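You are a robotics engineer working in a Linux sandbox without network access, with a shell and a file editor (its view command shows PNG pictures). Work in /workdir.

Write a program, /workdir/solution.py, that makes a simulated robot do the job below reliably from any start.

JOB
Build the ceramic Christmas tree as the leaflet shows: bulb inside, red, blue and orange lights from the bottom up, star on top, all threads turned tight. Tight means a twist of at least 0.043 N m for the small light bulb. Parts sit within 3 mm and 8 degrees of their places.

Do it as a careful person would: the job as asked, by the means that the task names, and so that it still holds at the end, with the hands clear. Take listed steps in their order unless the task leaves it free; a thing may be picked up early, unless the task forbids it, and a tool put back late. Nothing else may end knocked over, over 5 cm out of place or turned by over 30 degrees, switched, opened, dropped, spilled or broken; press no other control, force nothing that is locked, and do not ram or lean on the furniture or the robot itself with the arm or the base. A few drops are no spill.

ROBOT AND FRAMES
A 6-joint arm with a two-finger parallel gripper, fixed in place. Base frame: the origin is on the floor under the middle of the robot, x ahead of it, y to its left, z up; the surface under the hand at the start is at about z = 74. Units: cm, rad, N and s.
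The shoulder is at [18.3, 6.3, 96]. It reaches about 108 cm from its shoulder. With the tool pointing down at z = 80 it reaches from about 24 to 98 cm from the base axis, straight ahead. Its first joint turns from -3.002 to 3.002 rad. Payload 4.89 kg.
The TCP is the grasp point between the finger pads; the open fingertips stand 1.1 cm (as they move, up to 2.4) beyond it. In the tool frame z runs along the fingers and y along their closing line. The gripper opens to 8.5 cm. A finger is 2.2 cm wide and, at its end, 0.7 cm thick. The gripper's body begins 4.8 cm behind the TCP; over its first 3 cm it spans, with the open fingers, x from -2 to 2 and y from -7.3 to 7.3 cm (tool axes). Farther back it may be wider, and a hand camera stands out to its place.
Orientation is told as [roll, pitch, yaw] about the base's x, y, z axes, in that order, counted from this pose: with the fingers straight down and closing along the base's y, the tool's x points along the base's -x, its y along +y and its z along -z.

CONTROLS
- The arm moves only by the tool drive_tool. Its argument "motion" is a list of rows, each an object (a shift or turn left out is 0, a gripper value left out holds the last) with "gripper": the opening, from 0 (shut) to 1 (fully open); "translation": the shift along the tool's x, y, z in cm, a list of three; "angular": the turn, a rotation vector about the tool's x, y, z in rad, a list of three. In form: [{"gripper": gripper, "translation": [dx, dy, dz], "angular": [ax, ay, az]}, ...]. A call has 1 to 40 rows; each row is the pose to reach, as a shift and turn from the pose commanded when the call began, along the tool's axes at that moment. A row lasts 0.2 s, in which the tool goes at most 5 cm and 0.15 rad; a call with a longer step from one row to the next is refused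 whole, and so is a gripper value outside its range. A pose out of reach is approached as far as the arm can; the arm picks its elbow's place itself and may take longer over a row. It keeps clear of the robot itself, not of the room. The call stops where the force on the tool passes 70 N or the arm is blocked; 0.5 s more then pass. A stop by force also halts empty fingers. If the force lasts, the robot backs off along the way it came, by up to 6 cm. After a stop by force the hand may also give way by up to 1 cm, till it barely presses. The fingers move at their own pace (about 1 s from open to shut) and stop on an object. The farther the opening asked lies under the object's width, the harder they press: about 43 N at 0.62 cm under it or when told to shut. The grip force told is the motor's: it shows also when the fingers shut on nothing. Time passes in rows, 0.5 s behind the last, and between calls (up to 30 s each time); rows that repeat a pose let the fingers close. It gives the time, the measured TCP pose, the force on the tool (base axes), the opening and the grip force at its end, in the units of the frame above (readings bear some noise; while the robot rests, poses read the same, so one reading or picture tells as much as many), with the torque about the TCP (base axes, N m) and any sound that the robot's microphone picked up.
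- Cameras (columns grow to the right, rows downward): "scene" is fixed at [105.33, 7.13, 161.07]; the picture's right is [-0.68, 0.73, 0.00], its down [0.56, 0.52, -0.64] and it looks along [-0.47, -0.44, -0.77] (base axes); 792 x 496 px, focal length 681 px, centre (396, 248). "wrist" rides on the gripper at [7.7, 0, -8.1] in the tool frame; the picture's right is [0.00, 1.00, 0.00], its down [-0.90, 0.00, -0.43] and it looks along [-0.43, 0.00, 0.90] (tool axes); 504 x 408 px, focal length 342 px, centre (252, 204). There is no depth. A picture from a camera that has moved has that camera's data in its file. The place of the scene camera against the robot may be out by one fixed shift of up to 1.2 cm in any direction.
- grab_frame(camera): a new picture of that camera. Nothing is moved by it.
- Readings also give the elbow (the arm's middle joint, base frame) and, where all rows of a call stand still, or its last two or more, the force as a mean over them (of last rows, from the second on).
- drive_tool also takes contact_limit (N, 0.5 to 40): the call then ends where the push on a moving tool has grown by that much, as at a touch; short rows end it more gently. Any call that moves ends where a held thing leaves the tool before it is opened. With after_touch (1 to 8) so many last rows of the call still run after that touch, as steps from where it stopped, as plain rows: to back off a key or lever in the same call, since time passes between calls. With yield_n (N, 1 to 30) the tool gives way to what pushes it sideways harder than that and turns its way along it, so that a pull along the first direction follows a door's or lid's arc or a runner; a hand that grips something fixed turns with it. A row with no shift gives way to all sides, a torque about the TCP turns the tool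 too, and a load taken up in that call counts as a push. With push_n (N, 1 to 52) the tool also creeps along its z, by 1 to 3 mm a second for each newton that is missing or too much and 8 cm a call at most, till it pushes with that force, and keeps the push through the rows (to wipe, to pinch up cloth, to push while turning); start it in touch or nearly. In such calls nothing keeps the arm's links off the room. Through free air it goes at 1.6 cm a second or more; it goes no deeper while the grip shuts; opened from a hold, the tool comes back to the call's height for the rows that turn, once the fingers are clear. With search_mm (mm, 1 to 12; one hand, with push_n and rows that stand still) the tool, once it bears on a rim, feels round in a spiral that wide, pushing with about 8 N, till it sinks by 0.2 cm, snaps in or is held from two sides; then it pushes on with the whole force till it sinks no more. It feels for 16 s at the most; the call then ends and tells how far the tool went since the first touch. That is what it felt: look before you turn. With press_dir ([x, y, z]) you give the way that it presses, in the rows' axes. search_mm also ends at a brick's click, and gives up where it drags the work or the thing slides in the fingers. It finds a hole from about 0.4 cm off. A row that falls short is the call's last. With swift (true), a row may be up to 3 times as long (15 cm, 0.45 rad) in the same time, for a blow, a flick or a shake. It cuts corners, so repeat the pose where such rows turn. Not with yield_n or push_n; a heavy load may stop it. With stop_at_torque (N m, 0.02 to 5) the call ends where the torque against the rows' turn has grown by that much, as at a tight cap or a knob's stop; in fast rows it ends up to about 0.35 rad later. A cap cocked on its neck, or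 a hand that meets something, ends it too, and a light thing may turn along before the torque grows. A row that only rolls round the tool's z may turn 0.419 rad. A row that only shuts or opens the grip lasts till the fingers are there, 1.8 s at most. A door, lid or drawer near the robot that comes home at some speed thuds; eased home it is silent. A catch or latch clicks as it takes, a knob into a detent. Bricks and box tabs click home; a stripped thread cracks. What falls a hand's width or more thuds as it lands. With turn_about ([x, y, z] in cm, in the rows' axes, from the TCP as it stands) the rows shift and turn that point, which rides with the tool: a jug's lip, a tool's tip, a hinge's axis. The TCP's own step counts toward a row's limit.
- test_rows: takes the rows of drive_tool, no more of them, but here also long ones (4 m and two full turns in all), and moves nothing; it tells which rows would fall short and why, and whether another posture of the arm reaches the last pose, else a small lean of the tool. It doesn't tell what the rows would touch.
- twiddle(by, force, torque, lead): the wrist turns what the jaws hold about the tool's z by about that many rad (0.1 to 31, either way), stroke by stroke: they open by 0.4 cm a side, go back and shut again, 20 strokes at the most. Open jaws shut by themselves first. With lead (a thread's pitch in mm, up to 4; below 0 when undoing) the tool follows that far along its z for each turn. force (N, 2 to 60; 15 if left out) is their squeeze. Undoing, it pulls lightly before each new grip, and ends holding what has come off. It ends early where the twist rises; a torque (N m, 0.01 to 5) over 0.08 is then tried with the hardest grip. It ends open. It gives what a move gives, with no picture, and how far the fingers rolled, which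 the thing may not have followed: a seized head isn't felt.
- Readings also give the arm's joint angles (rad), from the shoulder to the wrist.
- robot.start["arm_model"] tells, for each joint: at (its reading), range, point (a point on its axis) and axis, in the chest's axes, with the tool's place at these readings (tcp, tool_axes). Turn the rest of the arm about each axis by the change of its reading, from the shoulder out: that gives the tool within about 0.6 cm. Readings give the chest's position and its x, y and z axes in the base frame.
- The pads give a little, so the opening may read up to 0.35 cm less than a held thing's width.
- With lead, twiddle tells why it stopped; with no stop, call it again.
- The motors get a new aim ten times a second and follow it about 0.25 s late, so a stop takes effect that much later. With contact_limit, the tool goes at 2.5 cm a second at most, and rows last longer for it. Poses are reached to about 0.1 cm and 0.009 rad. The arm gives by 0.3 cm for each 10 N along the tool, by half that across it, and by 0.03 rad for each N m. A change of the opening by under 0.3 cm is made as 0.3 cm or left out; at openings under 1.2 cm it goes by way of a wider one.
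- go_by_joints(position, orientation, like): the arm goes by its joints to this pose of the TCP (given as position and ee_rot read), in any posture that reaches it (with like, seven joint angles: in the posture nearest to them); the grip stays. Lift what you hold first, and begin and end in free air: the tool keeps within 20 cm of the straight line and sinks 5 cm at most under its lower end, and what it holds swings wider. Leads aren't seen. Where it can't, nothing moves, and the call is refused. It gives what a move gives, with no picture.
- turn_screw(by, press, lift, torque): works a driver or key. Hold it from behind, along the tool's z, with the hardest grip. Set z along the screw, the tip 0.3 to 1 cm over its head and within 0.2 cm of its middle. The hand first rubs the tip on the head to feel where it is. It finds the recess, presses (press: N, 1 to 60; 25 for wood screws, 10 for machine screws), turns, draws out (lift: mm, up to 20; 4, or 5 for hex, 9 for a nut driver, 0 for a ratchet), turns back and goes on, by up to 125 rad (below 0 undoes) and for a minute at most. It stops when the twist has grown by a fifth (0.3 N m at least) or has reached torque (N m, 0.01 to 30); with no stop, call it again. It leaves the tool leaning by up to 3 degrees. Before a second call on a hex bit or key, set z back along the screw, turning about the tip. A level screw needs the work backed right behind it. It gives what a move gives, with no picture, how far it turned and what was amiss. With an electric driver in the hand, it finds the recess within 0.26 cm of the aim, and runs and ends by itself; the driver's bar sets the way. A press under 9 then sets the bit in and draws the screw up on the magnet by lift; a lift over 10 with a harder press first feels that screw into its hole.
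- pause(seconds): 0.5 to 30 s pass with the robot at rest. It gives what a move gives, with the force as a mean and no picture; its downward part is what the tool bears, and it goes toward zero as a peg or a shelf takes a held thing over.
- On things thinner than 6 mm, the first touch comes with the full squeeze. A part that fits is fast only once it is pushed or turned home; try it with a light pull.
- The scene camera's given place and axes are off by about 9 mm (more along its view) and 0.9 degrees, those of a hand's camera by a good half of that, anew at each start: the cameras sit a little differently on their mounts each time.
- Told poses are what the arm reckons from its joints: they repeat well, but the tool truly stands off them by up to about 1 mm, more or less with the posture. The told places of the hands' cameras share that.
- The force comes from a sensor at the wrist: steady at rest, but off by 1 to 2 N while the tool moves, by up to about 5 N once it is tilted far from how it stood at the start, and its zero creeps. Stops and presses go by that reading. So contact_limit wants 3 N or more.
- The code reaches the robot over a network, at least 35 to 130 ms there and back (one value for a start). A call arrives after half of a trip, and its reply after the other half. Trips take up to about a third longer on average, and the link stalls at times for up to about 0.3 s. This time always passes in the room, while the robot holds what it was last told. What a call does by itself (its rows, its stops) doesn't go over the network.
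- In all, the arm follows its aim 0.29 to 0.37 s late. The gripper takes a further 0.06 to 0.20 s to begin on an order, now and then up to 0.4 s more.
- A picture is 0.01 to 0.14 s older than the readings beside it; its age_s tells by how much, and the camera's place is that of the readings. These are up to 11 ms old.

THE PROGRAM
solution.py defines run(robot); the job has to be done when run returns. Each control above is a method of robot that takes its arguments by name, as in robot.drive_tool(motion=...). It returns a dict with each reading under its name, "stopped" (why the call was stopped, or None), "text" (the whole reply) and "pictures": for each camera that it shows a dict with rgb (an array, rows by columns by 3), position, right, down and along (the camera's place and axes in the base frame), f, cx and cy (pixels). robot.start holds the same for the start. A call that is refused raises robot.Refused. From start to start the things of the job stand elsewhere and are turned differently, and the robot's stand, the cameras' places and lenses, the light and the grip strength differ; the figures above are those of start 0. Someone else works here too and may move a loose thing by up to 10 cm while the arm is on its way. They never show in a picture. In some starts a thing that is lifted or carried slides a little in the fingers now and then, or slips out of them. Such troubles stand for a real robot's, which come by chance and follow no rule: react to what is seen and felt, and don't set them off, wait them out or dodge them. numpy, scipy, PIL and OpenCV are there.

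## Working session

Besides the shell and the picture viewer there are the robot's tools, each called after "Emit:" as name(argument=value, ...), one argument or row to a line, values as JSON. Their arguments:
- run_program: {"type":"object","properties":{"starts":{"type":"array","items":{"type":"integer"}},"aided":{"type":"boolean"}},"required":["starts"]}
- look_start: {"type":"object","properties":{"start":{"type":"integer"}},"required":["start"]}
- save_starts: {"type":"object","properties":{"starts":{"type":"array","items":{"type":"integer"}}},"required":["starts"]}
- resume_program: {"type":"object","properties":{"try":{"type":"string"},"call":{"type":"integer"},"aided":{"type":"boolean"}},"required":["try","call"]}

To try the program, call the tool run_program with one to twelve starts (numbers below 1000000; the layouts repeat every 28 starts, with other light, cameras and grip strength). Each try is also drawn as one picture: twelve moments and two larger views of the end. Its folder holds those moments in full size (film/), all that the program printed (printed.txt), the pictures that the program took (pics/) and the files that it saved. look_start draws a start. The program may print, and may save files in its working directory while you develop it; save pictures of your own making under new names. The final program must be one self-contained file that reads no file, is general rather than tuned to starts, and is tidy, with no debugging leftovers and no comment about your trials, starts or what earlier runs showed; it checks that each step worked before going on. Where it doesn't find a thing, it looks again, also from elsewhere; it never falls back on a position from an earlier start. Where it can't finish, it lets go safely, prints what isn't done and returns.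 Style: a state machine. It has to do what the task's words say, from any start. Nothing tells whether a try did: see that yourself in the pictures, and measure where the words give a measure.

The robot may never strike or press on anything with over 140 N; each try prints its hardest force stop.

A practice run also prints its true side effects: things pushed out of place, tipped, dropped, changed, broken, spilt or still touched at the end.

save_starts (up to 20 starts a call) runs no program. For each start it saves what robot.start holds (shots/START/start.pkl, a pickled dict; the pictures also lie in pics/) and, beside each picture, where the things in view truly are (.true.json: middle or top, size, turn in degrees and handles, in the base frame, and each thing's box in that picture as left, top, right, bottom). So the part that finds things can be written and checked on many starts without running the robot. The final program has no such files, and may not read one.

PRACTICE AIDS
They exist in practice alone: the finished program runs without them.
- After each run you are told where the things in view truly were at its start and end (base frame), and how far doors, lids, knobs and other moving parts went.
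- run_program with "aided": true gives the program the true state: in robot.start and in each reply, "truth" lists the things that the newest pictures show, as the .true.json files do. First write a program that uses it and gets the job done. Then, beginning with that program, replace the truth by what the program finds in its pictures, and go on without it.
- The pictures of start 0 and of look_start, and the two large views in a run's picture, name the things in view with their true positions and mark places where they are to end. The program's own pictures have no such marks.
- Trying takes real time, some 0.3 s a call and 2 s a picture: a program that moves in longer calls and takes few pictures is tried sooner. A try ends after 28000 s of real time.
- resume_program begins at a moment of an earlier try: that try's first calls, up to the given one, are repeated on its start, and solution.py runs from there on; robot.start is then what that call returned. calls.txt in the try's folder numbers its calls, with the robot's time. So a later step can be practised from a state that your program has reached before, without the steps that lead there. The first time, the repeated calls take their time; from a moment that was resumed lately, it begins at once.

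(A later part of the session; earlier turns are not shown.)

```bash
cd /workdir && ls -la . src dev runs && cat src/a_geometry.py
```

```text
.:
total 48
drwxr-xr-x  9 agent agent 4096 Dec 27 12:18 .
drwxr-xr-x 22 root  root  4096 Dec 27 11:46 ..
drwxr-xr-x  2 agent agent 4096 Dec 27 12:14 dev
drwxr-xr-x  2 agent agent 4096 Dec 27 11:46 pics
drwxr-xr-x  9 agent agent 4096 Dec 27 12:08 runs
drwxr-xr-x 30 agent agent 4096 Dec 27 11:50 shots
-rw-r--r--  1 agent agent 4755 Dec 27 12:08 solution.py
drwxr-xr-x  2 agent agent 4096 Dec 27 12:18 src
drwxr-xr-x  3 agent agent 4096 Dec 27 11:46 start0
drwxr-xr-x  2 agent agent 4096 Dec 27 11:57 tmp

dev:
total 48
drwxr-xr-x 2 agent agent 4096 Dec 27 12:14 .
drwxr-xr-x 9 agent agent 4096 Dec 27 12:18 ..
-rw-r--r-- 1 agent agent 3273 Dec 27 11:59 base.py
-rw-r--r-- 1 agent agent 2983 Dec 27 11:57 m1.py
-rw-r--r-- 1 agent agent 1850 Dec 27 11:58 m2.py
-rw-r--r-- 1 agent agent 1488 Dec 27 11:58 m3.py
-rw-r--r-- 1 agent agent 1351 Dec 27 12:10 m4.py
-rw-r--r-- 1 agent agent 1755 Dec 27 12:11 m5.py
-rw-r--r-- 1 agent agent 1648 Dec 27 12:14 m6.py
-rw-r--r-- 1 agent agent  670 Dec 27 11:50 mont.py
-rw-r--r-- 1 agent agent  593 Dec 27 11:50 summ.py
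-rw-r--r-- 1 agent agent  726 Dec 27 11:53 tile.py

runs:
total 36
drwxr-xr-x 9 agent agent 4096 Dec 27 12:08 .
drwxr-xr-x 9 agent agent 4096 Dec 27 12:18 ..
drwxr-xr-x 3 agent agent 4096 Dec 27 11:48 002_start1
drwxr-xr-x 4 agent agent 4096 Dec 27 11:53 004_start5
drwxr-xr-x 4 agent agent 4096 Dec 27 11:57 005_start12
drwxr-xr-x 4 agent agent 4096 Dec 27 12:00 006_start12
drwxr-xr-x 4 agent agent 4096 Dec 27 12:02 007_start12
drwxr-xr-x 4 agent agent 4096 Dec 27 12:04 008_start12
drwxr-xr-x 4 agent agent 4096 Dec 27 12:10 009_start12

src:
total 44
drwxr-xr-x 2 agent agent  4096 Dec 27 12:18 .
drwxr-xr-x 9 agent agent  4096 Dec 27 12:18 ..
-rw-r--r-- 1 agent agent  4487 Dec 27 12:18 a_geometry.py
-rw-r--r-- 1 agent agent  7031 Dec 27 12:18 b_parts.py
-rw-r--r-- 1 agent agent 18650 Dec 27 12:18 c_vision.py
"""Builds the ceramic Christmas tree: bulb, tree, red, blue and orange lights, star.

The hand camera is calibrated on the holes of the peg board. Every part is found by colour,
then measured by fitting its known shape to the edges in the pictures. Grasps and paths are
checked against a model of the arm and of all that stands on the table. `Builder` is the state
machine. Units are cm, rad and N, in the base frame unless said otherwise.
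"""

import functools
import itertools

import cv2
import numpy as np
from scipy.optimize import least_squares
from scipy.spatial import cKDTree
from scipy.spatial.transform import Rotation


class Setback(Exception):
    """A step did not work out; the table has to be looked over before going on."""


# ---------------------------------------------------------------------------------------------
# Geometry
# ---------------------------------------------------------------------------------------------

UP = np.array([0.0, 0.0, 1.0])
FINGERS_DOWN = np.diag([-1.0, 1.0, -1.0])


def norm(vectors):
    return np.linalg.norm(vectors, axis=-1)


def unit(vectors):
    vectors = np.asarray(vectors, float)
    return vectors / np.maximum(norm(vectors), 1e-9)[..., None]


def wrap(angle, period=2 * np.pi):
    return (angle + period / 2) % period - period / 2


def bearing(vector):
    return np.arctan2(vector[1], vector[0])


def level(angle):
    """The horizontal unit vector with this bearing."""
    return np.array([np.cos(angle), np.sin(angle), 0.0])


def apart(a, b):
    """Horizontal distance."""
    return norm(np.asarray(a)[..., :2] - np.asarray(b)[..., :2])


def angle_between(a, b):
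    return np.arccos(np.clip(np.sum(unit(a) * unit(b), -1), -1.0, 1.0))


def rotation(vector):
    return Rotation.from_rotvec(vector).as_matrix()


def rotation_vector(matrix):
    return Rotation.from_matrix(matrix).as_rotvec()


def swing(start, end):
    """The smallest rotation that takes one direction to another."""
    return rotation(unit(np.cross(start, end)) * angle_between(start, end))


def hand_axes(heading, lean=0.0):
    """Tool axes with the camera behind the heading; a positive lean points the fingers ahead."""
    return rotation(heading * UP) @ rotation([0.0, -lean, 0.0]) @ FINGERS_DOWN


class Pose:
    """A position `p` with axes `R`; `@` composes poses or maps points."""

    def __init__(self, p=(0.0, 0.0, 0.0), R=None):
        self.p = np.array(p, float)
        self.R = np.eye(3) if R is None else np.array(R, float)

    def __matmul__(self, other):
        if isinstance(other, Pose):
            return Pose(self @ other.p, self.R @ other.R)
        return np.asarray(other, float) @ self.R.T + self.p

    def inverse(self):
        return Pose(-self.p @ self.R, self.R.T)

    def shifted(self, shift):
        return Pose(self.p + shift, self.R)

    def turned(self, matrix, pivot):
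        return Pose(pivot + matrix @ (self.p - pivot), matrix @ self.R)

    @property
    def axis(self):
        return self.R[:, 2]

    @property
    def tilt(self):
        return angle_between(self.axis, UP)

    @property
    def yaw(self):
        return bearing(self.R[:, 0])


def upright(position, yaw=0.0):
    return Pose(position, rotation(yaw * UP))


def line(start, end, spacing):
    start, end = np.asarray(start, float), np.asarray(end, float)
    return np.linspace(start, end, int(np.ceil(norm(end - start) / spacing)) + 1)


def ring(radius, z, count=28):
    angles = np.arange(count) * 2 * np.pi / count
    return np.c_[radius * np.cos(angles), radius * np.sin(angles), np.full(count, z)]


def rings(profile):
    """Corner points of the solid of revolution with this (radius, z) profile."""
    return np.vstack([ring(radius, z) for radius, z in profile])


def shell(profile, spacing):
    """Points spread over the surface of a solid of revolution."""
    steps = np.vstack([line(a, b, spacing) for a, b in zip(profile, profile[1:])])
    return np.vstack([ring(r, z, int(2 * np.pi * r / spacing) + 1) for r, z in steps])


def slab(length, width, height, spacing=0.5):
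    """Points spread over the top and the sides of a box that stands on the origin."""
    grid = np.array([[x, y, z] for x in line([-length / 2], [length / 2], spacing)[:, 0]
                     for y in line([-width / 2], [width / 2], spacing)[:, 0]
                     for z in line([0.0], [height], spacing)[:, 0]])
    return grid[(np.abs(grid) > np.array([length / 2, width / 2, height]) - 1e-6).any(1)]
```

```bash
cd /workdir && cat src/b_parts.py src/c_vision.py
```

```text
# ---------------------------------------------------------------------------------------------
# The parts. Each has its origin at its lower end and its z axis upward, as it is when built in.
# ---------------------------------------------------------------------------------------------

class Kind:
    """What a part looks like, what room it takes and how it is held."""

    def __init__(self, name, surface, outline=(), colour=None, spot=0.0, area=(0.0, 0.0),
                 grip_at=0.0, width=0.0, squeeze=0.0, balls=(), stem=0.0):
        self.name = name
        self.surface = surface      # points on its surface
        self.outline = outline      # convex pieces as (corner points, colour)
        self.colour = colour        # the colour by which it is found
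        self.spot = spot            # height of the middle of that colour
        self.area = area            # least and most of that colour that a camera sees, cm^2
        self.grip_at = grip_at      # height at which the pads take it
        self.width = width          # opening when held
        self.squeeze = squeeze      # opening asked for to hold it
        self.balls = np.array(balls, float).reshape(-1, 4)  # spheres that cover it when carried
        self.stem = stem            # length of the end that goes into a hole


class Thing:
    """A part at a place."""

    def __init__(self, kind, pose):
        self.kind = kind
        self.pose = pose

    @property
    def spot(self):
        return self.pose @ (self.kind.spot * UP)

    @property
    def grip_point(self):
        return self.pose @ (self.kind.grip_at * UP)

    @property
    def surface(self):
        return self.pose @ self.kind.surface


def light_kind(colour):
    stem = [(0.2, 0.0), (0.24, 0.1), (0.24, 1.2)]
    head = [(0.52, 1.15), (0.6, 1.6), (0.63, 2.1), (0.58, 2.6), (0.42, 3.15), (0.22, 3.58),
            (0.04, 3.8)]
    return Kind(colour + " light", shell(stem + head, 0.35),
                [(rings(head), colour), (rings(stem), colour)], colour, spot=2.15,
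                area=(0.7, 4.6), grip_at=2.15, width=1.28, squeeze=0.75, stem=1.15,
                balls=[(0, 0, 0.3, 0.3), (0, 0, 0.8, 0.3), (0, 0, 1.8, 0.7), (0, 0, 3.0, 0.7)])


def bulb_kind():
    thread = [(0.25, 0.0), (0.55, 0.3), (0.6, 0.6), (0.6, 1.6)]
    glass = [(0.62, 1.6), (1.0, 2.2), (1.19, 3.0), (1.19, 3.6), (1.0, 4.4), (0.62, 4.95),
             (0.1, 5.2)]
    return Kind("bulb", shell(thread + glass, 0.4),
                [(rings(glass), "white"), (rings(thread), "brass")], "brass", spot=0.85,
                area=(0.5, 2.8), grip_at=3.15, width=2.2, squeeze=1.85, stem=0.9,
                balls=[(0, 0, 0.6, 0.65), (0, 0, 1.4, 0.7), (0, 0, 2.8, 1.2), (0, 0, 4.0, 1.2)])


def star_kind():
    """The star lies in its own x-z plane."""
    middle = 4.2 * UP
    stalk = [(0.5, 1.2), (0.6, 1.5), (0.6, 2.6), (0.35, 3.3)]
    pin = [(0.22, 0.0), (0.27, 0.1), (0.27, 1.25)]
    hub = [middle + [0.0, 0.55, 0.0], middle - [0.0, 0.55, 0.0]]

    def corner(step, radius):
        return middle + radius * np.array([np.sin(step * np.pi / 5), 0, np.cos(step * np.pi / 5)])

    rays = [np.array([corner(k - 1, 1.05), corner(k, 2.5), corner(k + 1, 1.05)] + hub)
            for k in range(0, 10, 2)]
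    edges = [line(ray[1], other, 0.4) for ray in rays for other in ray]
    return Kind("star", np.vstack(edges + [shell(pin + stalk, 0.4)]),
                [(piece, "yellow") for piece in rays + [rings(stalk), rings(pin)]], "yellow",
                spot=3.7, area=(1.5, 12.0), grip_at=4.2, width=1.16, squeeze=0.6, stem=1.25,
                balls=[(0, 0, 0.35, 0.35), (0, 0, 1.8, 0.7), (0, 0, 4.2, 2.5)])


SEAT_HEIGHT = 3.55      # the foot's shoulder, which the tree stands on
SOCKET_HEIGHT = 5.7     # rim of the bulb's socket
THREAD_LENGTH = 1.6     # how deep the bulb sits when it is screwed home
FOOT_RADIUS = 7.2


def foot_kind():
    body = [(7.1, 0.0), (FOOT_RADIUS, 0.9), (6.0, SEAT_HEIGHT)]
    top = [(3.35, SEAT_HEIGHT), (3.1, 4.7), (2.8, 4.7), (2.8, 3.6)]
    socket = [(1.2, 3.6), (1.2, SOCKET_HEIGHT)]
    return Kind("foot", shell(body + top + socket + [(0.7, SOCKET_HEIGHT)], 0.5),
                [(rings(body), "white"), (rings(socket), "dark")],
                grip_at=5.1, width=2.4, squeeze=0.0)


TREE_HEIGHT = 19.9
TREE_RADIUS = 9.4
TIERS = {"red": (8.27, 3.6, 0.0), "blue": (6.28, 8.64, np.pi / 8),
         "orange": (4.38, 13.24, np.pi / 4)}   # radius, height and bearing of the first socket
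SOCKETS = [(colour, radius * level(angle + k * np.pi / 2) + z * UP)
           for colour, (radius, z, angle) in TIERS.items() for k in range(4)]
SOCKET_RADIUS = 0.42


def tree_kind():
    heights = [0.0, 2.0, 3.7, 6.1, 8.0, 8.8, 10.5, 13.3, 15.0, 17.3, TREE_HEIGHT]
    along_branch = [TREE_RADIUS, 8.8, 7.0, 5.7, 5.3, 5.2, 5.5, 3.4, 2.7, 1.3, 1.3]
    between_branches = [7.6, 7.3, 7.2, 7.4, 5.5, 5.0, 4.4, 3.4, 3.0, 1.3, 1.3]
    surface = [ring(0.7, TREE_HEIGHT, 8)]
    for z in np.linspace(0.0, TREE_HEIGHT, 36):
        on, off = np.interp(z, heights, along_branch), np.interp(z, heights, between_branches)
        points = ring(1.0, z, 16 * int(np.ceil(max(on, off) / 1.6)))
        share = np.abs(wrap(bearing(points.T), np.pi / 4)) / (np.pi / 8)
        points[:, :2] *= (on + (off - on) * share)[:, None]
        surface.append(points)
    surface += [place + shell([(0.8, -2.5), (0.75, 0.05)], 0.5) for _, place in SOCKETS]
    neck = rings([(1.28, 17.3), (1.28, 19.7), (1.1, TREE_HEIGHT)])
    crown = rings([(2.7, 15.2), (1.35, 17.5)])
    balls = [(*point, 2.2) for point in ring(7.4, 2.0, 16)]
    balls += [(0, 0, 6.5, 6.5), (0, 0, 11.0, 5.5), (0, 0, 2.0, 2.0)]
    return Kind("tree", np.vstack(surface), [(neck, "green"), (crown, "green")],
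                grip_at=18.9, width=2.64, squeeze=0.0, balls=balls)


WOOD_HEIGHT = 2.0
BOARD_HOLES = np.array([[x, y, WOOD_HEIGHT] for x in (-6.75, -2.25, 2.25, 6.75)
                        for y in (-5.0, 0.0, 5.0)])
BOARD_HOLE_RADIUS = 0.35
LEAFLET_SLOPE = np.array([0.0, np.cos(1.08), np.sin(1.08)])
LEAFLET_TREES = [(13.1, 4.1), (0.0, 4.0), (-13.2, 12.6), (0.0, 12.6), (13.2, 11.5), (13.2, 21.0)]
LEAFLET_BLANKS = [(x, up) for x in (-18.5, -6.6, 6.6, 19.0) for up in (4.0, 12.6)]


def on_leaflet(across, up):
    return np.array([across, 0.0, 0.0]) + up * LEAFLET_SLOPE


def leaflet_kind():
    """Its origin is the middle of the lower edge; it leans back along its own y."""
    front = [line(on_leaflet(x, 0.0), on_leaflet(x, 30.0), 1.0) for x in np.linspace(-21, 21, 43)]
    stand = [line([x, y, 0.0], [x, y, 1.8 * min(y, 14.0)], 2.0)
             for x in (-21.0, 21.0) for y in np.arange(2.0, 20.0, 2.0)]
    return Kind("leaflet", np.vstack(front + stand))


LIGHTS = {colour: light_kind(colour) for colour in TIERS}
BULB, STAR, FOOT, TREE = bulb_kind(), star_kind(), foot_kind(), tree_kind()
SMALL_KINDS = [*LIGHTS.values(), BULB, STAR]
BOARD = Kind("board", slab(17.9, 14.3, WOOD_HEIGHT))
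BLOCK = Kind("block", slab(6.1, 6.1, WOOD_HEIGHT))
LEAFLET = leaflet_kind()


# ---------------------------------------------------------------------------------------------
# Pictures
# ---------------------------------------------------------------------------------------------

TABLE_CHROMA = np.array([0.09, -0.18])      # log(R/G) and log(B/G) of the table top
TABLE_BRIGHTNESS = 145.0
CONTRASTS = {"red": (1.0, -1.25, 0.0), "orange": (1.0, -1.25, 0.0), "blue": (-0.5, -0.55, 1.0),
             "yellow": (0.0, 1.0, -1.4), "brass": (0.3, 0.7, -1.5), "green": (-1.6, 1.5, 0.0),
             "white": (-0.6, 0.0, 1.0), "dark": (-0.2, -0.3, -0.2)}


def chroma(image):
    logs = np.log(image + 4.0)
    return logs[..., 0] - logs[..., 1], logs[..., 2] - logs[..., 1]


def sample(image, pixels):
    pixels = np.asarray(pixels, np.float32)
    return cv2.remap(image, pixels[..., 0], pixels[..., 1], cv2.INTER_LINEAR,
                     borderMode=cv2.BORDER_REPLICATE)


def paint_hull(canvas, pixels):
    hull = cv2.convexHull(np.round(np.asarray(pixels) * 16).astype(np.int32))
    cv2.fillConvexPoly(canvas, hull, 1, shift=4)


class Camera:
    """What is learnt about a camera: how it sits on its mount, and its colour balance."""

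    def __init__(self):
        self.mount = Pose()
        self.gain = np.ones(3, np.float32)

    def balance(self, pictures):
        """Scale the channels so that the table top gets its usual colour."""
        pixels = np.vstack([cv2.blur(picture.rgb, (5, 5))[::6, ::6].reshape(-1, 3)
                            for picture in pictures]).astype(np.float32)
        colours, middle = np.stack(chroma(pixels), 1), TABLE_CHROMA
        for window in (0.08, 0.06, 0.04, 0.04):
            table = (norm(colours - middle) < window) & (pixels[:, 1] > 60)
            if table.mean() < 0.06:
                return
            middle = np.median(colours[table], 0)
        red, blue = np.exp(TABLE_CHROMA - middle)
        self.gain = np.float32([red, 1.0, blue]) * TABLE_BRIGHTNESS / np.median(pixels[table, 1])
        for picture in pictures:
            picture.forget()


class Picture:
    """A picture with its camera's geometry and the colour masks drawn from it."""

    def __init__(self, data, camera, fingers=()):
        self.rgb, self.camera = data["rgb"], camera
        self.told = Pose(data["position"], np.c_[data["right"], data["down"], data["along"]])
        self.focal = data["f"]
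        self.centre = np.array([data["cx"], data["cy"]]) - 0.5
        self.size = np.array(self.rgb.shape[1::-1])
        hidden = np.zeros(self.rgb.shape[:2], np.uint8)
        for corners in fingers:
            paint_hull(hidden, self.project(corners))
        self.hidden = hidden > 0
        self.forget()

    def forget(self):
        self._masks, self._contrasts = None, {}

    @property
    def pose(self):
        return self.told @ self.camera.mount

    def depth(self, points):
        return (self.pose.inverse() @ points)[..., 2]

    def project(self, points):
        local = self.pose.inverse() @ points
        return local[..., :2] / np.maximum(local[..., 2:], 0.5) * self.focal + self.centre

    def rays(self, pixels):
        flat = (np.asarray(pixels, float) - self.centre) / self.focal
        return unit(np.concatenate([flat, np.ones_like(flat[..., :1])], -1) @ self.pose.R.T)

    def on_plane(self, pixels, z):
        rays, eye = self.rays(pixels), self.pose.p
        return eye + rays * ((z - eye[2]) / np.minimum(rays[..., 2:], -1e-3))

    def lookup(self, image, pixels):
        index = np.clip(np.round(pixels), 0, self.size - 1).astype(int)
        return image[index[..., 1], index[..., 0]]

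    def open_at(self, pixels, margin=2):
        """Which pixels lie in the picture and clear of the fingers."""
        inside = ((pixels >= margin) & (pixels < self.size - margin)).all(-1)
        return inside & ~self.lookup(self.hidden, pixels)

    def shows(self, points, margin=2):
        return self.open_at(self.project(points), margin) & (self.depth(points) > 3.0)

    def balanced(self):
        return cv2.GaussianBlur(self.rgb.astype(np.float32), (0, 0), 0.6) * self.camera.gain

    def mask(self, colour):
        if self._masks is None:
            image = self.balanced()
            (a, b), light = chroma(image), image[..., 1] / TABLE_BRIGHTNESS
            golden = (a > 0.03) & (a < 0.46)
            self._masks = {
                "table": (np.abs(a - 0.09) < 0.07) & (np.abs(b + 0.185) < 0.06) & (light > 0.3),
                "white": (np.abs(a - 0.02) < 0.09) & (b > -0.125) & (b < 0.1) & (light > 0.45),
                "wood": (a > 0.15) & (a < 0.46) & (b < -0.27) & (b > -0.8),
                "green": (a < -0.13) & (b < -0.06) & (light < 1.1),
                "dark": (light < 0.4) & (np.abs(a) < 0.3) & (np.abs(b) < 0.35),
                "red": (a > 0.62) & (b > -0.1 - 0.45 * a),
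                "orange": (a > 0.46) & (b < -0.1 - 0.7 * a) & (b < -0.55),
                "blue": (b > 0.3) & (b > a + 0.4) & (image[..., 2] > 30),
                "yellow": golden & (b < -1.05),
                "brass": golden & (b < -0.55),
            }
        return self._masks[colour]

    def contrast(self, colour):
        """An image that is bright on things of this colour and darker around them."""
        if colour not in self._contrasts:
            self._contrasts[colour] = self.balanced() @ np.float32(CONTRASTS[colour])
        return self._contrasts[colour]

    def patches(self, colour):
        """Middles and areas (px^2) of the whole patches of a colour."""
        mask = cv2.morphologyEx(self.mask(colour).astype(np.uint8), cv2.MORPH_CLOSE,
                                np.ones((3, 3), np.uint8))
        _, _, stats, middles = cv2.connectedComponentsWithStats(mask)
        corner, extent, area = stats[:, :2], stats[:, 2:4], stats[:, 4]
        whole = (corner > 0).all(1) & (corner + extent < self.size).all(1) & (area >= 12)
        whole &= self.open_at(np.nan_to_num(middles))
        return middles[whole], area[whole]

    def dots(self):
        """Middles and diameters (px) of the dark, round spots on a brighter ground."""
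        grey = self.balanced()[..., :2].mean(2)
        ground = cv2.morphologyEx(grey, cv2.MORPH_CLOSE,
                                  cv2.getStructuringElement(cv2.MORPH_ELLIPSE, (21, 21)))
        dark = ((grey < 0.55 * ground) & (ground > 55) & ~self.hidden).astype(np.uint8)
        count, labels, stats, _ = cv2.connectedComponentsWithStats(dark, connectivity=4)
        found = []
        for index in range(1, count):
            x, y, width, height, area = stats[index]
            if not (5 <= area <= 330 and area > 0.5 * width * height
                    and 4 <= x < self.size[0] - width - 4 and 4 <= y < self.size[1] - height - 4):
                continue
            window = np.s_[y - 4:y + height + 4, x - 4:x + width + 4]
            spot = (labels[window] == index).astype(np.uint8)
            near = cv2.dilate(spot, np.ones((3, 3), np.uint8))
            rim = grey[window][cv2.dilate(spot, np.ones((5, 5), np.uint8)) > near]
            inner, outer = np.percentile(grey[window][spot > 0], 30), np.percentile(rim, 25)
            if np.percentile(rim, 10) < max(1.5 * inner, 50.0):
                continue
            moments = cv2.moments(near * np.clip(
                (0.9 * outer - grey[window]) / (0.9 * outer - 1.2 * inner), 0.0, 1.0))
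            found.append([x - 4 + moments["m10"] / moments["m00"],
                          y - 4 + moments["m01"] / moments["m00"], max(width, height)])
        found = np.array(found).reshape(-1, 3)
        return found[:, :2], found[:, 2]


# ---------------------------------------------------------------------------------------------
# Fitting shapes to pictures
# ---------------------------------------------------------------------------------------------

def contour(picture, outline, pose):
    """Points along a shape's silhouette: (in its own frame, pixels, outward normals, colour)."""
    hulls = []
    for corners, colour in outline:
        pixels = picture.project(pose @ corners).astype(np.float32)
        order = cv2.convexHull(pixels, returnPoints=False)[:, 0]
        hulls.append((corners[order], pixels[order], colour))
    for corners, pixels, colour in hulls:
        loop = np.r_[np.arange(len(pixels)), 0]
        run = np.r_[0.0, np.cumsum(norm(np.diff(pixels[loop], axis=0)))]
        marks = np.linspace(0.0, run[-1], int(np.clip(run[-1] / 2.5, 10, 70)), endpoint=False)
        points = np.stack([np.interp(marks, run, column) for column in corners[loop].T], 1)
        seen = picture.project(pose @ points)
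        normals = unit(np.roll(seen, -1, 0) - np.roll(seen, 1, 0))[:, ::-1] * [1.0, -1.0]
        normals *= np.sign(np.sum(normals * (seen - seen.mean(0))))
        keep = picture.open_at(seen - 2.5 * normals, 6)
        for _, other, other_colour in hulls:
            if other is not pixels and other_colour == colour:
                keep &= np.array([cv2.pointPolygonTest(other, tuple(map(float, pixel)), False) < 0
                                  for pixel in seen + 1.2 * normals])
        if keep.any():
            yield points[keep], seen[keep], normals[keep], colour


def edge_offsets(picture, pixels, normals, colour, reach):
    """How far along each normal the colour ends; NaN where no edge is seen."""
    steps = np.arange(-reach - 1.0, reach + 1.01, 0.5)
    spots = pixels[:, None] + steps[:, None] * normals[:, None]
    sideways = (normals[:, ::-1] * [1.0, -1.0])[:, None]
    profile = sum(sample(picture.contrast(colour), spots + k * sideways) for k in (-1, 0, 1)) / 3
    drop, steps = profile[:, :-2] - profile[:, 2:], steps[1:-1]
    weighted = drop * np.exp(-0.5 * (steps / reach) ** 2)
    peaks = (drop[:, 1:-1] >= drop[:, :-2]) & (drop[:, 1:-1] >= drop[:, 2:])
    best = np.argmax(weighted[:, 1:-1] * peaks, 1) + 1
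    rows = np.arange(len(pixels))
    before, top, after = drop[rows, best - 1], drop[rows, best], drop[rows, best + 1]
    shift = 0.25 * (before - after) / np.minimum(before - 2 * top + after, -1e-6)
    return np.where((top > 3.5) & peaks[rows, best - 1], steps[best] + shift, np.nan)


def fit_shape(outline, pose, pictures, slack, reach=6.0, frame=None, start=None):
    """Move a shape onto its edges in the pictures.

    `slack` holds how far it may plausibly be from `pose`: three shifts along and three turns
    about the axes of `frame`. Returns the pose and the share of the silhouette that fits.
    """
    frame = Pose(pose.p) if frame is None else frame
    scale = np.r_[slack, 0.4]       # the last unknown is a common bias of the edges, in pixels
    state = np.zeros(7)
    if start is not None:
        state[:3] = (start @ (pose.inverse() @ frame.p) - frame.p) @ frame.R
        state[3:6] = rotation_vector(start.R @ pose.R.T) @ frame.R

    def placed(values):
        return pose.turned(rotation(frame.R @ values[3:6]), frame.p).shifted(frame.R @ values[:3])

    share = 0.0
    for span in (reach, reach, max(reach / 2, 2.5), max(reach / 2, 2.5), 2.5, 2.5):
        current, rows, gaps, weights = placed(state), [], [], []
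        nudged = [placed(state + 1e-3 * np.eye(7)[k]) for k in range(6)]
        for picture in pictures:
            for points, pixels, normals, colour in contour(picture, outline, current):
                slopes = [np.sum((picture.project(other @ points) - pixels) * normals, 1) / 1e-3
                          for other in nudged]
                rows.append(np.c_[np.stack(slopes, 1), np.ones(len(points))])
                gaps.append(edge_offsets(picture, pixels, normals, colour, span) - state[6])
                weights.append(np.full(len(points), 0.6))
        if not rows:
            return current, 0.0
        rows, gaps, weights = np.vstack(rows), np.concatenate(gaps), np.concatenate(weights)
        found, step = np.isfinite(gaps), np.zeros(7)
        for _ in range(4):
            errors = gaps[found] - rows[found] @ step
            weighted = rows[found].T * weights[found] / (1 + (errors / (0.3 * span)) ** 2)
            step = np.linalg.solve(weighted @ rows[found] + np.diag(scale ** -2.0),
                                   weighted @ gaps[found] - state * scale ** -2.0)
        state += step
        share = np.sum(np.abs(gaps[found] - rows[found] @ step) < 1.2) / max(len(gaps), 12)
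    return placed(state), share


def overlap(outline, pose, pictures):
    """Area (cm^2) of a shape that shows its colours, less the area that does not."""
    total = 0.0
    for picture in pictures:
        shapes = [(picture.project(pose @ corners), colour) for corners, colour in outline]
        everything = np.vstack([pixels for pixels, _ in shapes])
        low = np.clip(everything.min(0) - 1, 0, picture.size - 1).astype(int)
        high = np.clip(everything.max(0) + 2, low + 1, picture.size).astype(int)
        window = np.s_[low[1]:high[1], low[0]:high[0]]
        for colour in {colour for _, colour in shapes}:
            canvas = np.zeros(picture.hidden[window].shape, np.uint8)
            for pixels in (pixels for pixels, other in shapes if other == colour):
                paint_hull(canvas, pixels - low)
            inside = picture.mask(colour)[window][(canvas > 0) & ~picture.hidden[window]]
            scale = picture.depth(pose.p) / picture.focal
            total += (1.6 * inside.sum() - 0.6 * inside.size) * scale ** 2
    return total / len(pictures)


def crossing(eyes, rays):
    """The point nearest to all these lines of sight."""
    across = np.eye(3) - rays[:, :, None] * rays[:, None, :]
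    return np.linalg.solve(across.sum(0), np.einsum("nij,nj->i", across, eyes))


def triangulate(kind, pictures, lowest, highest):
    """Places at which patches of the kind's colour and size agree between pictures.

    Returns (place, pictures that show it), the best supported first.
    """
    sights = [(index, picture.pose.p, picture.rays(middle), area / picture.focal ** 2)
              for index, picture in enumerate(pictures)
              for middle, area in zip(*picture.patches(kind.colour))]
    if len(sights) < 2:
        return []
    source, eyes, rays, solid = (np.array(column) for column in zip(*sights))
    along = np.array([pictures[index].pose.axis for index in source])

    def misses(place):
        offsets = place - eyes
        area = solid * np.sum(offsets * along, 1) ** 2 * np.sum(rays * along, 1)
        miss = norm(np.cross(offsets, rays)) / (0.25 + 0.08 * kind.area[1])
        return np.where((area > kind.area[0]) & (area < kind.area[1]), miss, np.inf)

    options = []
    for i, j in itertools.combinations(range(len(sights)), 2):
        normal = np.cross(rays[i], rays[j])
        if (source[i] == source[j] or norm(normal) < 0.17
                or abs((eyes[i] - eyes[j]) @ normal) > 1.5 * norm(normal)):
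            continue
        place = crossing(eyes[[i, j]], rays[[i, j]])
        miss = misses(place)
        if lowest < place[2] < highest and max(miss[i], miss[j]) < 1.0:
            options.append((np.sum(1.5 - miss[miss < 1.0]), place, np.flatnonzero(miss < 1.0)))
    found, used = [], np.zeros(len(sights), bool)
    for _, place, members in sorted(options, key=lambda option: -option[0]):
        if len(set(source[members[~used[members]]])) >= 2:
            used[members] = True
            views = [pictures[index] for index in sorted(set(source[members]))]
            found.append((crossing(eyes[members], rays[members]), views))
    return found


def resting_axes(kind):
    """A spread of the ways in which a small part can stand, lean or lie."""
    turns = [rotation(angle * UP) for angle in np.arange(16) * np.pi / 8]
    lying = [turn @ rotation([np.pi / 2, 0.0, 0.0]) for turn in turns]
    if kind is STAR:
        return turns[:8] + lying
    return [np.eye(3)] + lying + [turn @ rotation([0.6, 0.0, 0.0]) for turn in turns[::2]]


def measure_small(kind, place, pictures):
    """The pose of the small part whose colour shows at this place, and how well it fits."""
    pictures = sorted(pictures, key=lambda picture: picture.depth(place))[:3]
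    guesses = [Pose(place - kind.spot * R[:, 2], R) for R in resting_axes(kind)]
    guesses.sort(key=lambda guess: -overlap(kind.outline, guess, pictures))
    reach = np.clip(0.5 * pictures[0].focal / pictures[0].depth(place), 3.0, 8.0)
    slack = (0.5, 0.5, 0.5, 0.4, 0.4, 0.4 if kind is STAR else 1e-3)
    fits = [fit_shape(kind.outline, guess, pictures, slack, reach, Pose(place, guess.R))
            for guess in guesses[:3]]
    pose, share = max(fits, key=lambda fit: fit[1])
    filled = overlap(kind.outline, pose, pictures) > 0.5 * kind.area[0]
    return pose, share if filled else 0.0


def match_pattern(pattern, poses, sightings, tolerance):
    """Score each pose by how many pattern points have a sighting on them.

    A sighting is (picture, pixels, indices of the pattern points that the pixels may be).
    """
    points = np.array([pose @ pattern for pose in poses])
    scores = np.zeros(len(poses))
    for picture, pixels, indices in sightings:
        if len(pixels):
            gaps = cKDTree(pixels).query(picture.project(points[:, indices]))[0]
            gaps *= picture.depth(points[:, indices]) / picture.focal
            scores += np.clip(1 - (gaps / tolerance) ** 2, 0.0, None).sum(1)
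    return scores


def pair_up(points, sightings, tolerance):
    """The (picture, pattern indices, pixels) of the sightings that lie on these points."""
    pairs = []
    for picture, pixels, indices in sightings:
        if len(pixels):
            indices = np.asarray(indices)
            gaps, nearest = cKDTree(pixels).query(picture.project(points[indices]))
            close = gaps * picture.depth(points[indices]) / picture.focal < tolerance
            if close.any():
                pairs.append((picture, indices[close], pixels[nearest[close]]))
    return pairs


def fit_pattern(pattern, pose, sightings, slack, tolerances=(0.6, 0.3)):
    """Refine a pose on point sightings; returns it with the pairs that were used."""
    def placed(values):
        return Pose(pose.p + values[:3], rotation(values[3:]) @ pose.R)

    def errors(values):
        points = placed(values) @ pattern
        return np.concatenate([(picture.project(points[indices]) - pixels).ravel()
                               for picture, indices, pixels in pairs] + [0.6 * values / slack])

    state, pairs = np.zeros(6), []
    for tolerance in tolerances:
        pairs = pair_up(placed(state) @ pattern, sightings, tolerance)
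        state = least_squares(errors, state, loss="soft_l1", f_scale=0.8, x_scale=slack).x
    return placed(state), pairs
```

```bash
cd /workdir && cat dev/base.py dev/tile.py; ls start0 start0/pics; cat shots/0/pics/000_scene.true.json | head -80
```

```text
import numpy as np, cv2, pickle, json
from scipy.spatial.transform import Rotation as Rot
R0=np.diag([-1.,1.,-1.])
def rv(v): return Rot.from_rotvec(v).as_matrix()
def rlog(R): return Rot.from_matrix(R).as_rotvec()
def Rz(a): return rv([0,0,a])
def unit(v): v=np.asarray(v,float); return v/np.linalg.norm(v)
def down(yaw,tilt=0.):
    """camera sits behind (opposite the heading); tilt>0 points the fingers towards the heading"""
    return Rz(yaw)@rv([0,-tilt,0])@R0
class Arm:
    def __init__(s,robot):
        s.robot=robot; s.take(robot.start); s.cp,s.cR=s.p.copy(),s.R.copy(); s.log=[]
    def take(s,r):
        s.r=r; s.p=np.array(r['position'],float); s.R=Rot.from_euler('xyz',r['ee_rot']).as_matrix()@R0
        s.q=np.array(r['joint angles']); return r
    def rows(s,p,R,step=4.5,astep=0.14,g=None):
        d=s.cR.T@(np.asarray(p)-s.cp); w=rlog(s.cR.T@R)
        n=max(1,int(np.ceil(max(np.linalg.norm(d)/step,np.linalg.norm(w)/astep))))
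        rows=[{'translation':(d*k/n).tolist(),'angular':(w*k/n).tolist()} for k in range(1,n+1)]
        if g is not None:
            for r in rows: r['gripper']=g
        return rows
    def move(s,p,R=None,step=4.5,astep=0.14,g=None,hold=0,**kw):
        R=s.cR if R is None else R
        rows=s.rows(p,R,step,astep,g); rows+= [rows[-1]]*hold
        r=s.take(s.robot.drive_tool(motion=rows,**kw))
        if r['stopped']: s.cp,s.cR=s.p.copy(),s.R.copy()
        else: s.cp,s.cR=np.array(p,float),R.copy()
        if r['stopped'] or np.linalg.norm(s.p-p)>0.15 or getattr(s,'v',0): print('move t=%.1f'%r['clock'],np.round(p,2),'err',np.round(s.p-p,2),np.round(rlog(s.R@R.T),3),'F',r['contact_force'],'op',r['opening'],r['grip_force'],r['stopped'],list(r.get('pictures',{})))
        return r
    def grip(s,w,hold=0):
        r=s.take(s.robot.drive_tool(motion=[{'gripper':w/8.5}]*(1+hold)))
        print('grip t=%.1f'%r['clock'],w,'op',r['opening'],r['grip_force'],'F',r['contact_force'],r['stopped']); return r
    def snap(s,name,cam='wrist'):
        r=s.robot.grab_frame(camera=cam); pic=r['pictures'][cam]
        pickle.dump({**s.r,**r},open(f'{name}.pkl','wb'))
        cv2.imwrite(f'{name}.png',pic['rgb'][:,:,::-1]); return r
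CAMP=np.array([7.7,0,-8.1]); CAMA=unit([-0.43,0,0.9])
def lookpose(target,dist,yaw,tilt):
    R=down(yaw,tilt); c=np.asarray(target,float)-dist*(R@CAMA)
    return c-R@CAMP,R
def truth(r,name): return [t for t in (r['truth']['things'] if isinstance(r['truth'],dict) else r['truth']) if name in t['name']]
def ray(pic,u,v):
    return np.asarray(pic['along'])+np.asarray(pic['right'])*(u-pic['cx'])/pic['f']+np.asarray(pic['down'])*(v-pic['cy'])/pic['f']
def onplane(pic,u,v,z):
    d=ray(pic,u,v); c=np.asarray(pic['position']); return c+d*(z-c[2])/d[2]
def one(r,name): return [t for t in r['truth'] if t['name']==name][0]
def tr(a,name,label=''):
    r=a.robot.grab_frame(camera='scene')
    for t in r['truth']:
        if t['name']==name: print('  TRUE',label,t['name'],t['centre'],'yaw',t['yaw'],'tilt',t['tilt'],t['foot_top_z'],{k:v for k,v in t.items() if k not in('name','centre','yaw','tilt','foot_top_z','size','box')})
    return r
def brief(r,label=''):
    t=[l for l in r['text'].split('\n') if not l.startswith(('chest','elbow','joint'))]; print(label,' | '.join(t))
import sys,cv2,numpy as np
# tile.py out scale cols files...
out,sc,cols=sys.argv[1],float(sys.argv[2]),int(sys.argv[3]); ims=[]
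for f in sys.argv[4:]:
    crop=None
    if ':' in f: f,c=f.split(':'); crop=list(map(int,c.split(',')))
    im=cv2.imread(f)
    if crop: im=im[crop[1]:crop[3],crop[0]:crop[2]]
    im=cv2.resize(im,None,fx=sc,fy=sc,interpolation=cv2.INTER_CUBIC if sc>1 else cv2.INTER_AREA)
    cv2.putText(im,f.split('/')[-1][:-4],(3,14),0,.5,(0,255,255),1); ims.append(im)
h=max(i.shape[0] for i in ims); w=max(i.shape[1] for i in ims)
rows=-(-len(ims)//cols); o=np.zeros((rows*h,cols*w,3),np.uint8)
for k,i in enumerate(ims): o[k//cols*h:k//cols*h+i.shape[0],k%cols*w:k%cols*w+i.shape[1]]=i
cv2.imwrite(out,o)
start0:
pics

start0/pics:
000_scene.json
000_scene.png
000_wrist.json
000_wrist.png
{"time_s": 0.0, "things": [{"name": "ceramic tree foot", "centre": [69.6, -47.3, 76.8], "size": [14.4, 14.4, 5.7], "yaw": -9.0, "tilt": 0, "foot_top_z": [74.0, 79.7], "box": [246, 269, 340, 352]}, {"name": "ceramic tree", "centre": [96.2, -47.3, 83.9], "size": [18.8, 18.8, 19.9], "yaw": -98.0, "tilt": 0, "foot_top_z": [74.0, 93.9], "box": [76, 347, 217, 496]}, {"name": "red peg light", "centre": [56.9, -44.7, 75.9], "size": [1.3, 1.3, 3.8], "yaw": 164.0, "tilt": 0, "foot_top_z": [74.0, 77.8], "box": [358, 259, 366, 275]}, {"name": "red peg light", "centre": [36.2, -28.6, 75.9], "size": [1.3, 1.3, 3.8], "yaw": -101.0, "tilt": 0, "foot_top_z": [74.0, 77.8], "box": [515, 235, 524, 251]}, {"name": "red peg light", "centre": [60.5, -36.3, 75.9], "size": [1.3, 1.3, 3.8], "yaw": -114.0, "tilt": 0, "foot_top_z": [74.0, 77.8], "box": [381, 300, 389, 316]}, {"name": "red peg light", "centre": [30.1, -35.2, 75.9], "size": [1.3, 1.3, 3.8], "yaw": 123.0, "tilt": 0, "foot_top_z": [74.0, 77.8], "box": [505, 197, 513, 213]}, {"name": "blue peg light", "centre": [22.7, -54.2, 75.9], "size": [1.3, 1.3, 3.8], "yaw": -46.0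, "tilt": 0, "foot_top_z": [74.0, 77.8], "box": [447, 128, 454, 145]}, {"name": "blue peg light", "centre": [30.3, -41.9, 74.6], "size": [1.3, 1.3, 3.8], "yaw": 94.0, "tilt": 90, "foot_top_z": [73.8, 75.4], "box": [472, 186, 483, 197]}, {"name": "blue peg light", "centre": [73.4, -34.0, 75.9], "size": [1.3, 1.3, 3.8], "yaw": -81.0, "tilt": 0, "foot_top_z": [74.0, 77.8], "box": [331, 365, 341, 381]}, {"name": "blue peg light", "centre": [55.7, -38.1, 75.9], "size": [1.3, 1.3, 3.8], "yaw": -120.0, "tilt": 0, "foot_top_z": [74.0, 77.8], "box": [394, 276, 402, 292]}, {"name": "orange peg light", "centre": [57.8, -55.0, 75.9], "size": [1.3, 1.3, 3.8], "yaw": -64.0, "tilt": 0, "foot_top_z": [74.0, 77.8], "box": [309, 230, 317, 246]}, {"name": "orange peg light", "centre": [29.0, -54.2, 75.9], "size": [1.3, 1.3, 3.8], "yaw": -81.0, "tilt": 0, "foot_top_z": [74.0, 77.8], "box": [425, 145, 432, 161]}, {"name": "orange peg light", "centre": [59.8, -66.5, 75.9], "size": [1.3, 1.3, 3.8], "yaw": 69.0, "tilt": 0, "foot_top_z": [74.0, 77.8], "box": [255, 204, 263, 220]}, {"name": "orange peg light", "centre": [47.8, -64.8, 75.9], "size": [1.3, 1.3, 3.8], "yaw": 112.0, "tilt": 0, "foot_top_z": [74.0, 77.8], "box": [312, 172, 320, 188]}, {"name": "tree star", "centre": [50.9, -56.9, 78.1], "size": [4.8, 1.2, 6.7], "yaw": 167.0, "tilt": 0, "foot_top_z": [74.8, 81.5], "box": [321, 187, 345, 212]}, {"name": "small light bulb", "centre": [35.6, -66.9, 75.1], "size": [2.2, 2.2, 5.2], "yaw": -138.0, "tilt": 90, "foot_top_z": [74.0, 76.2], "box": [349, 134, 361, 155]}]}
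```

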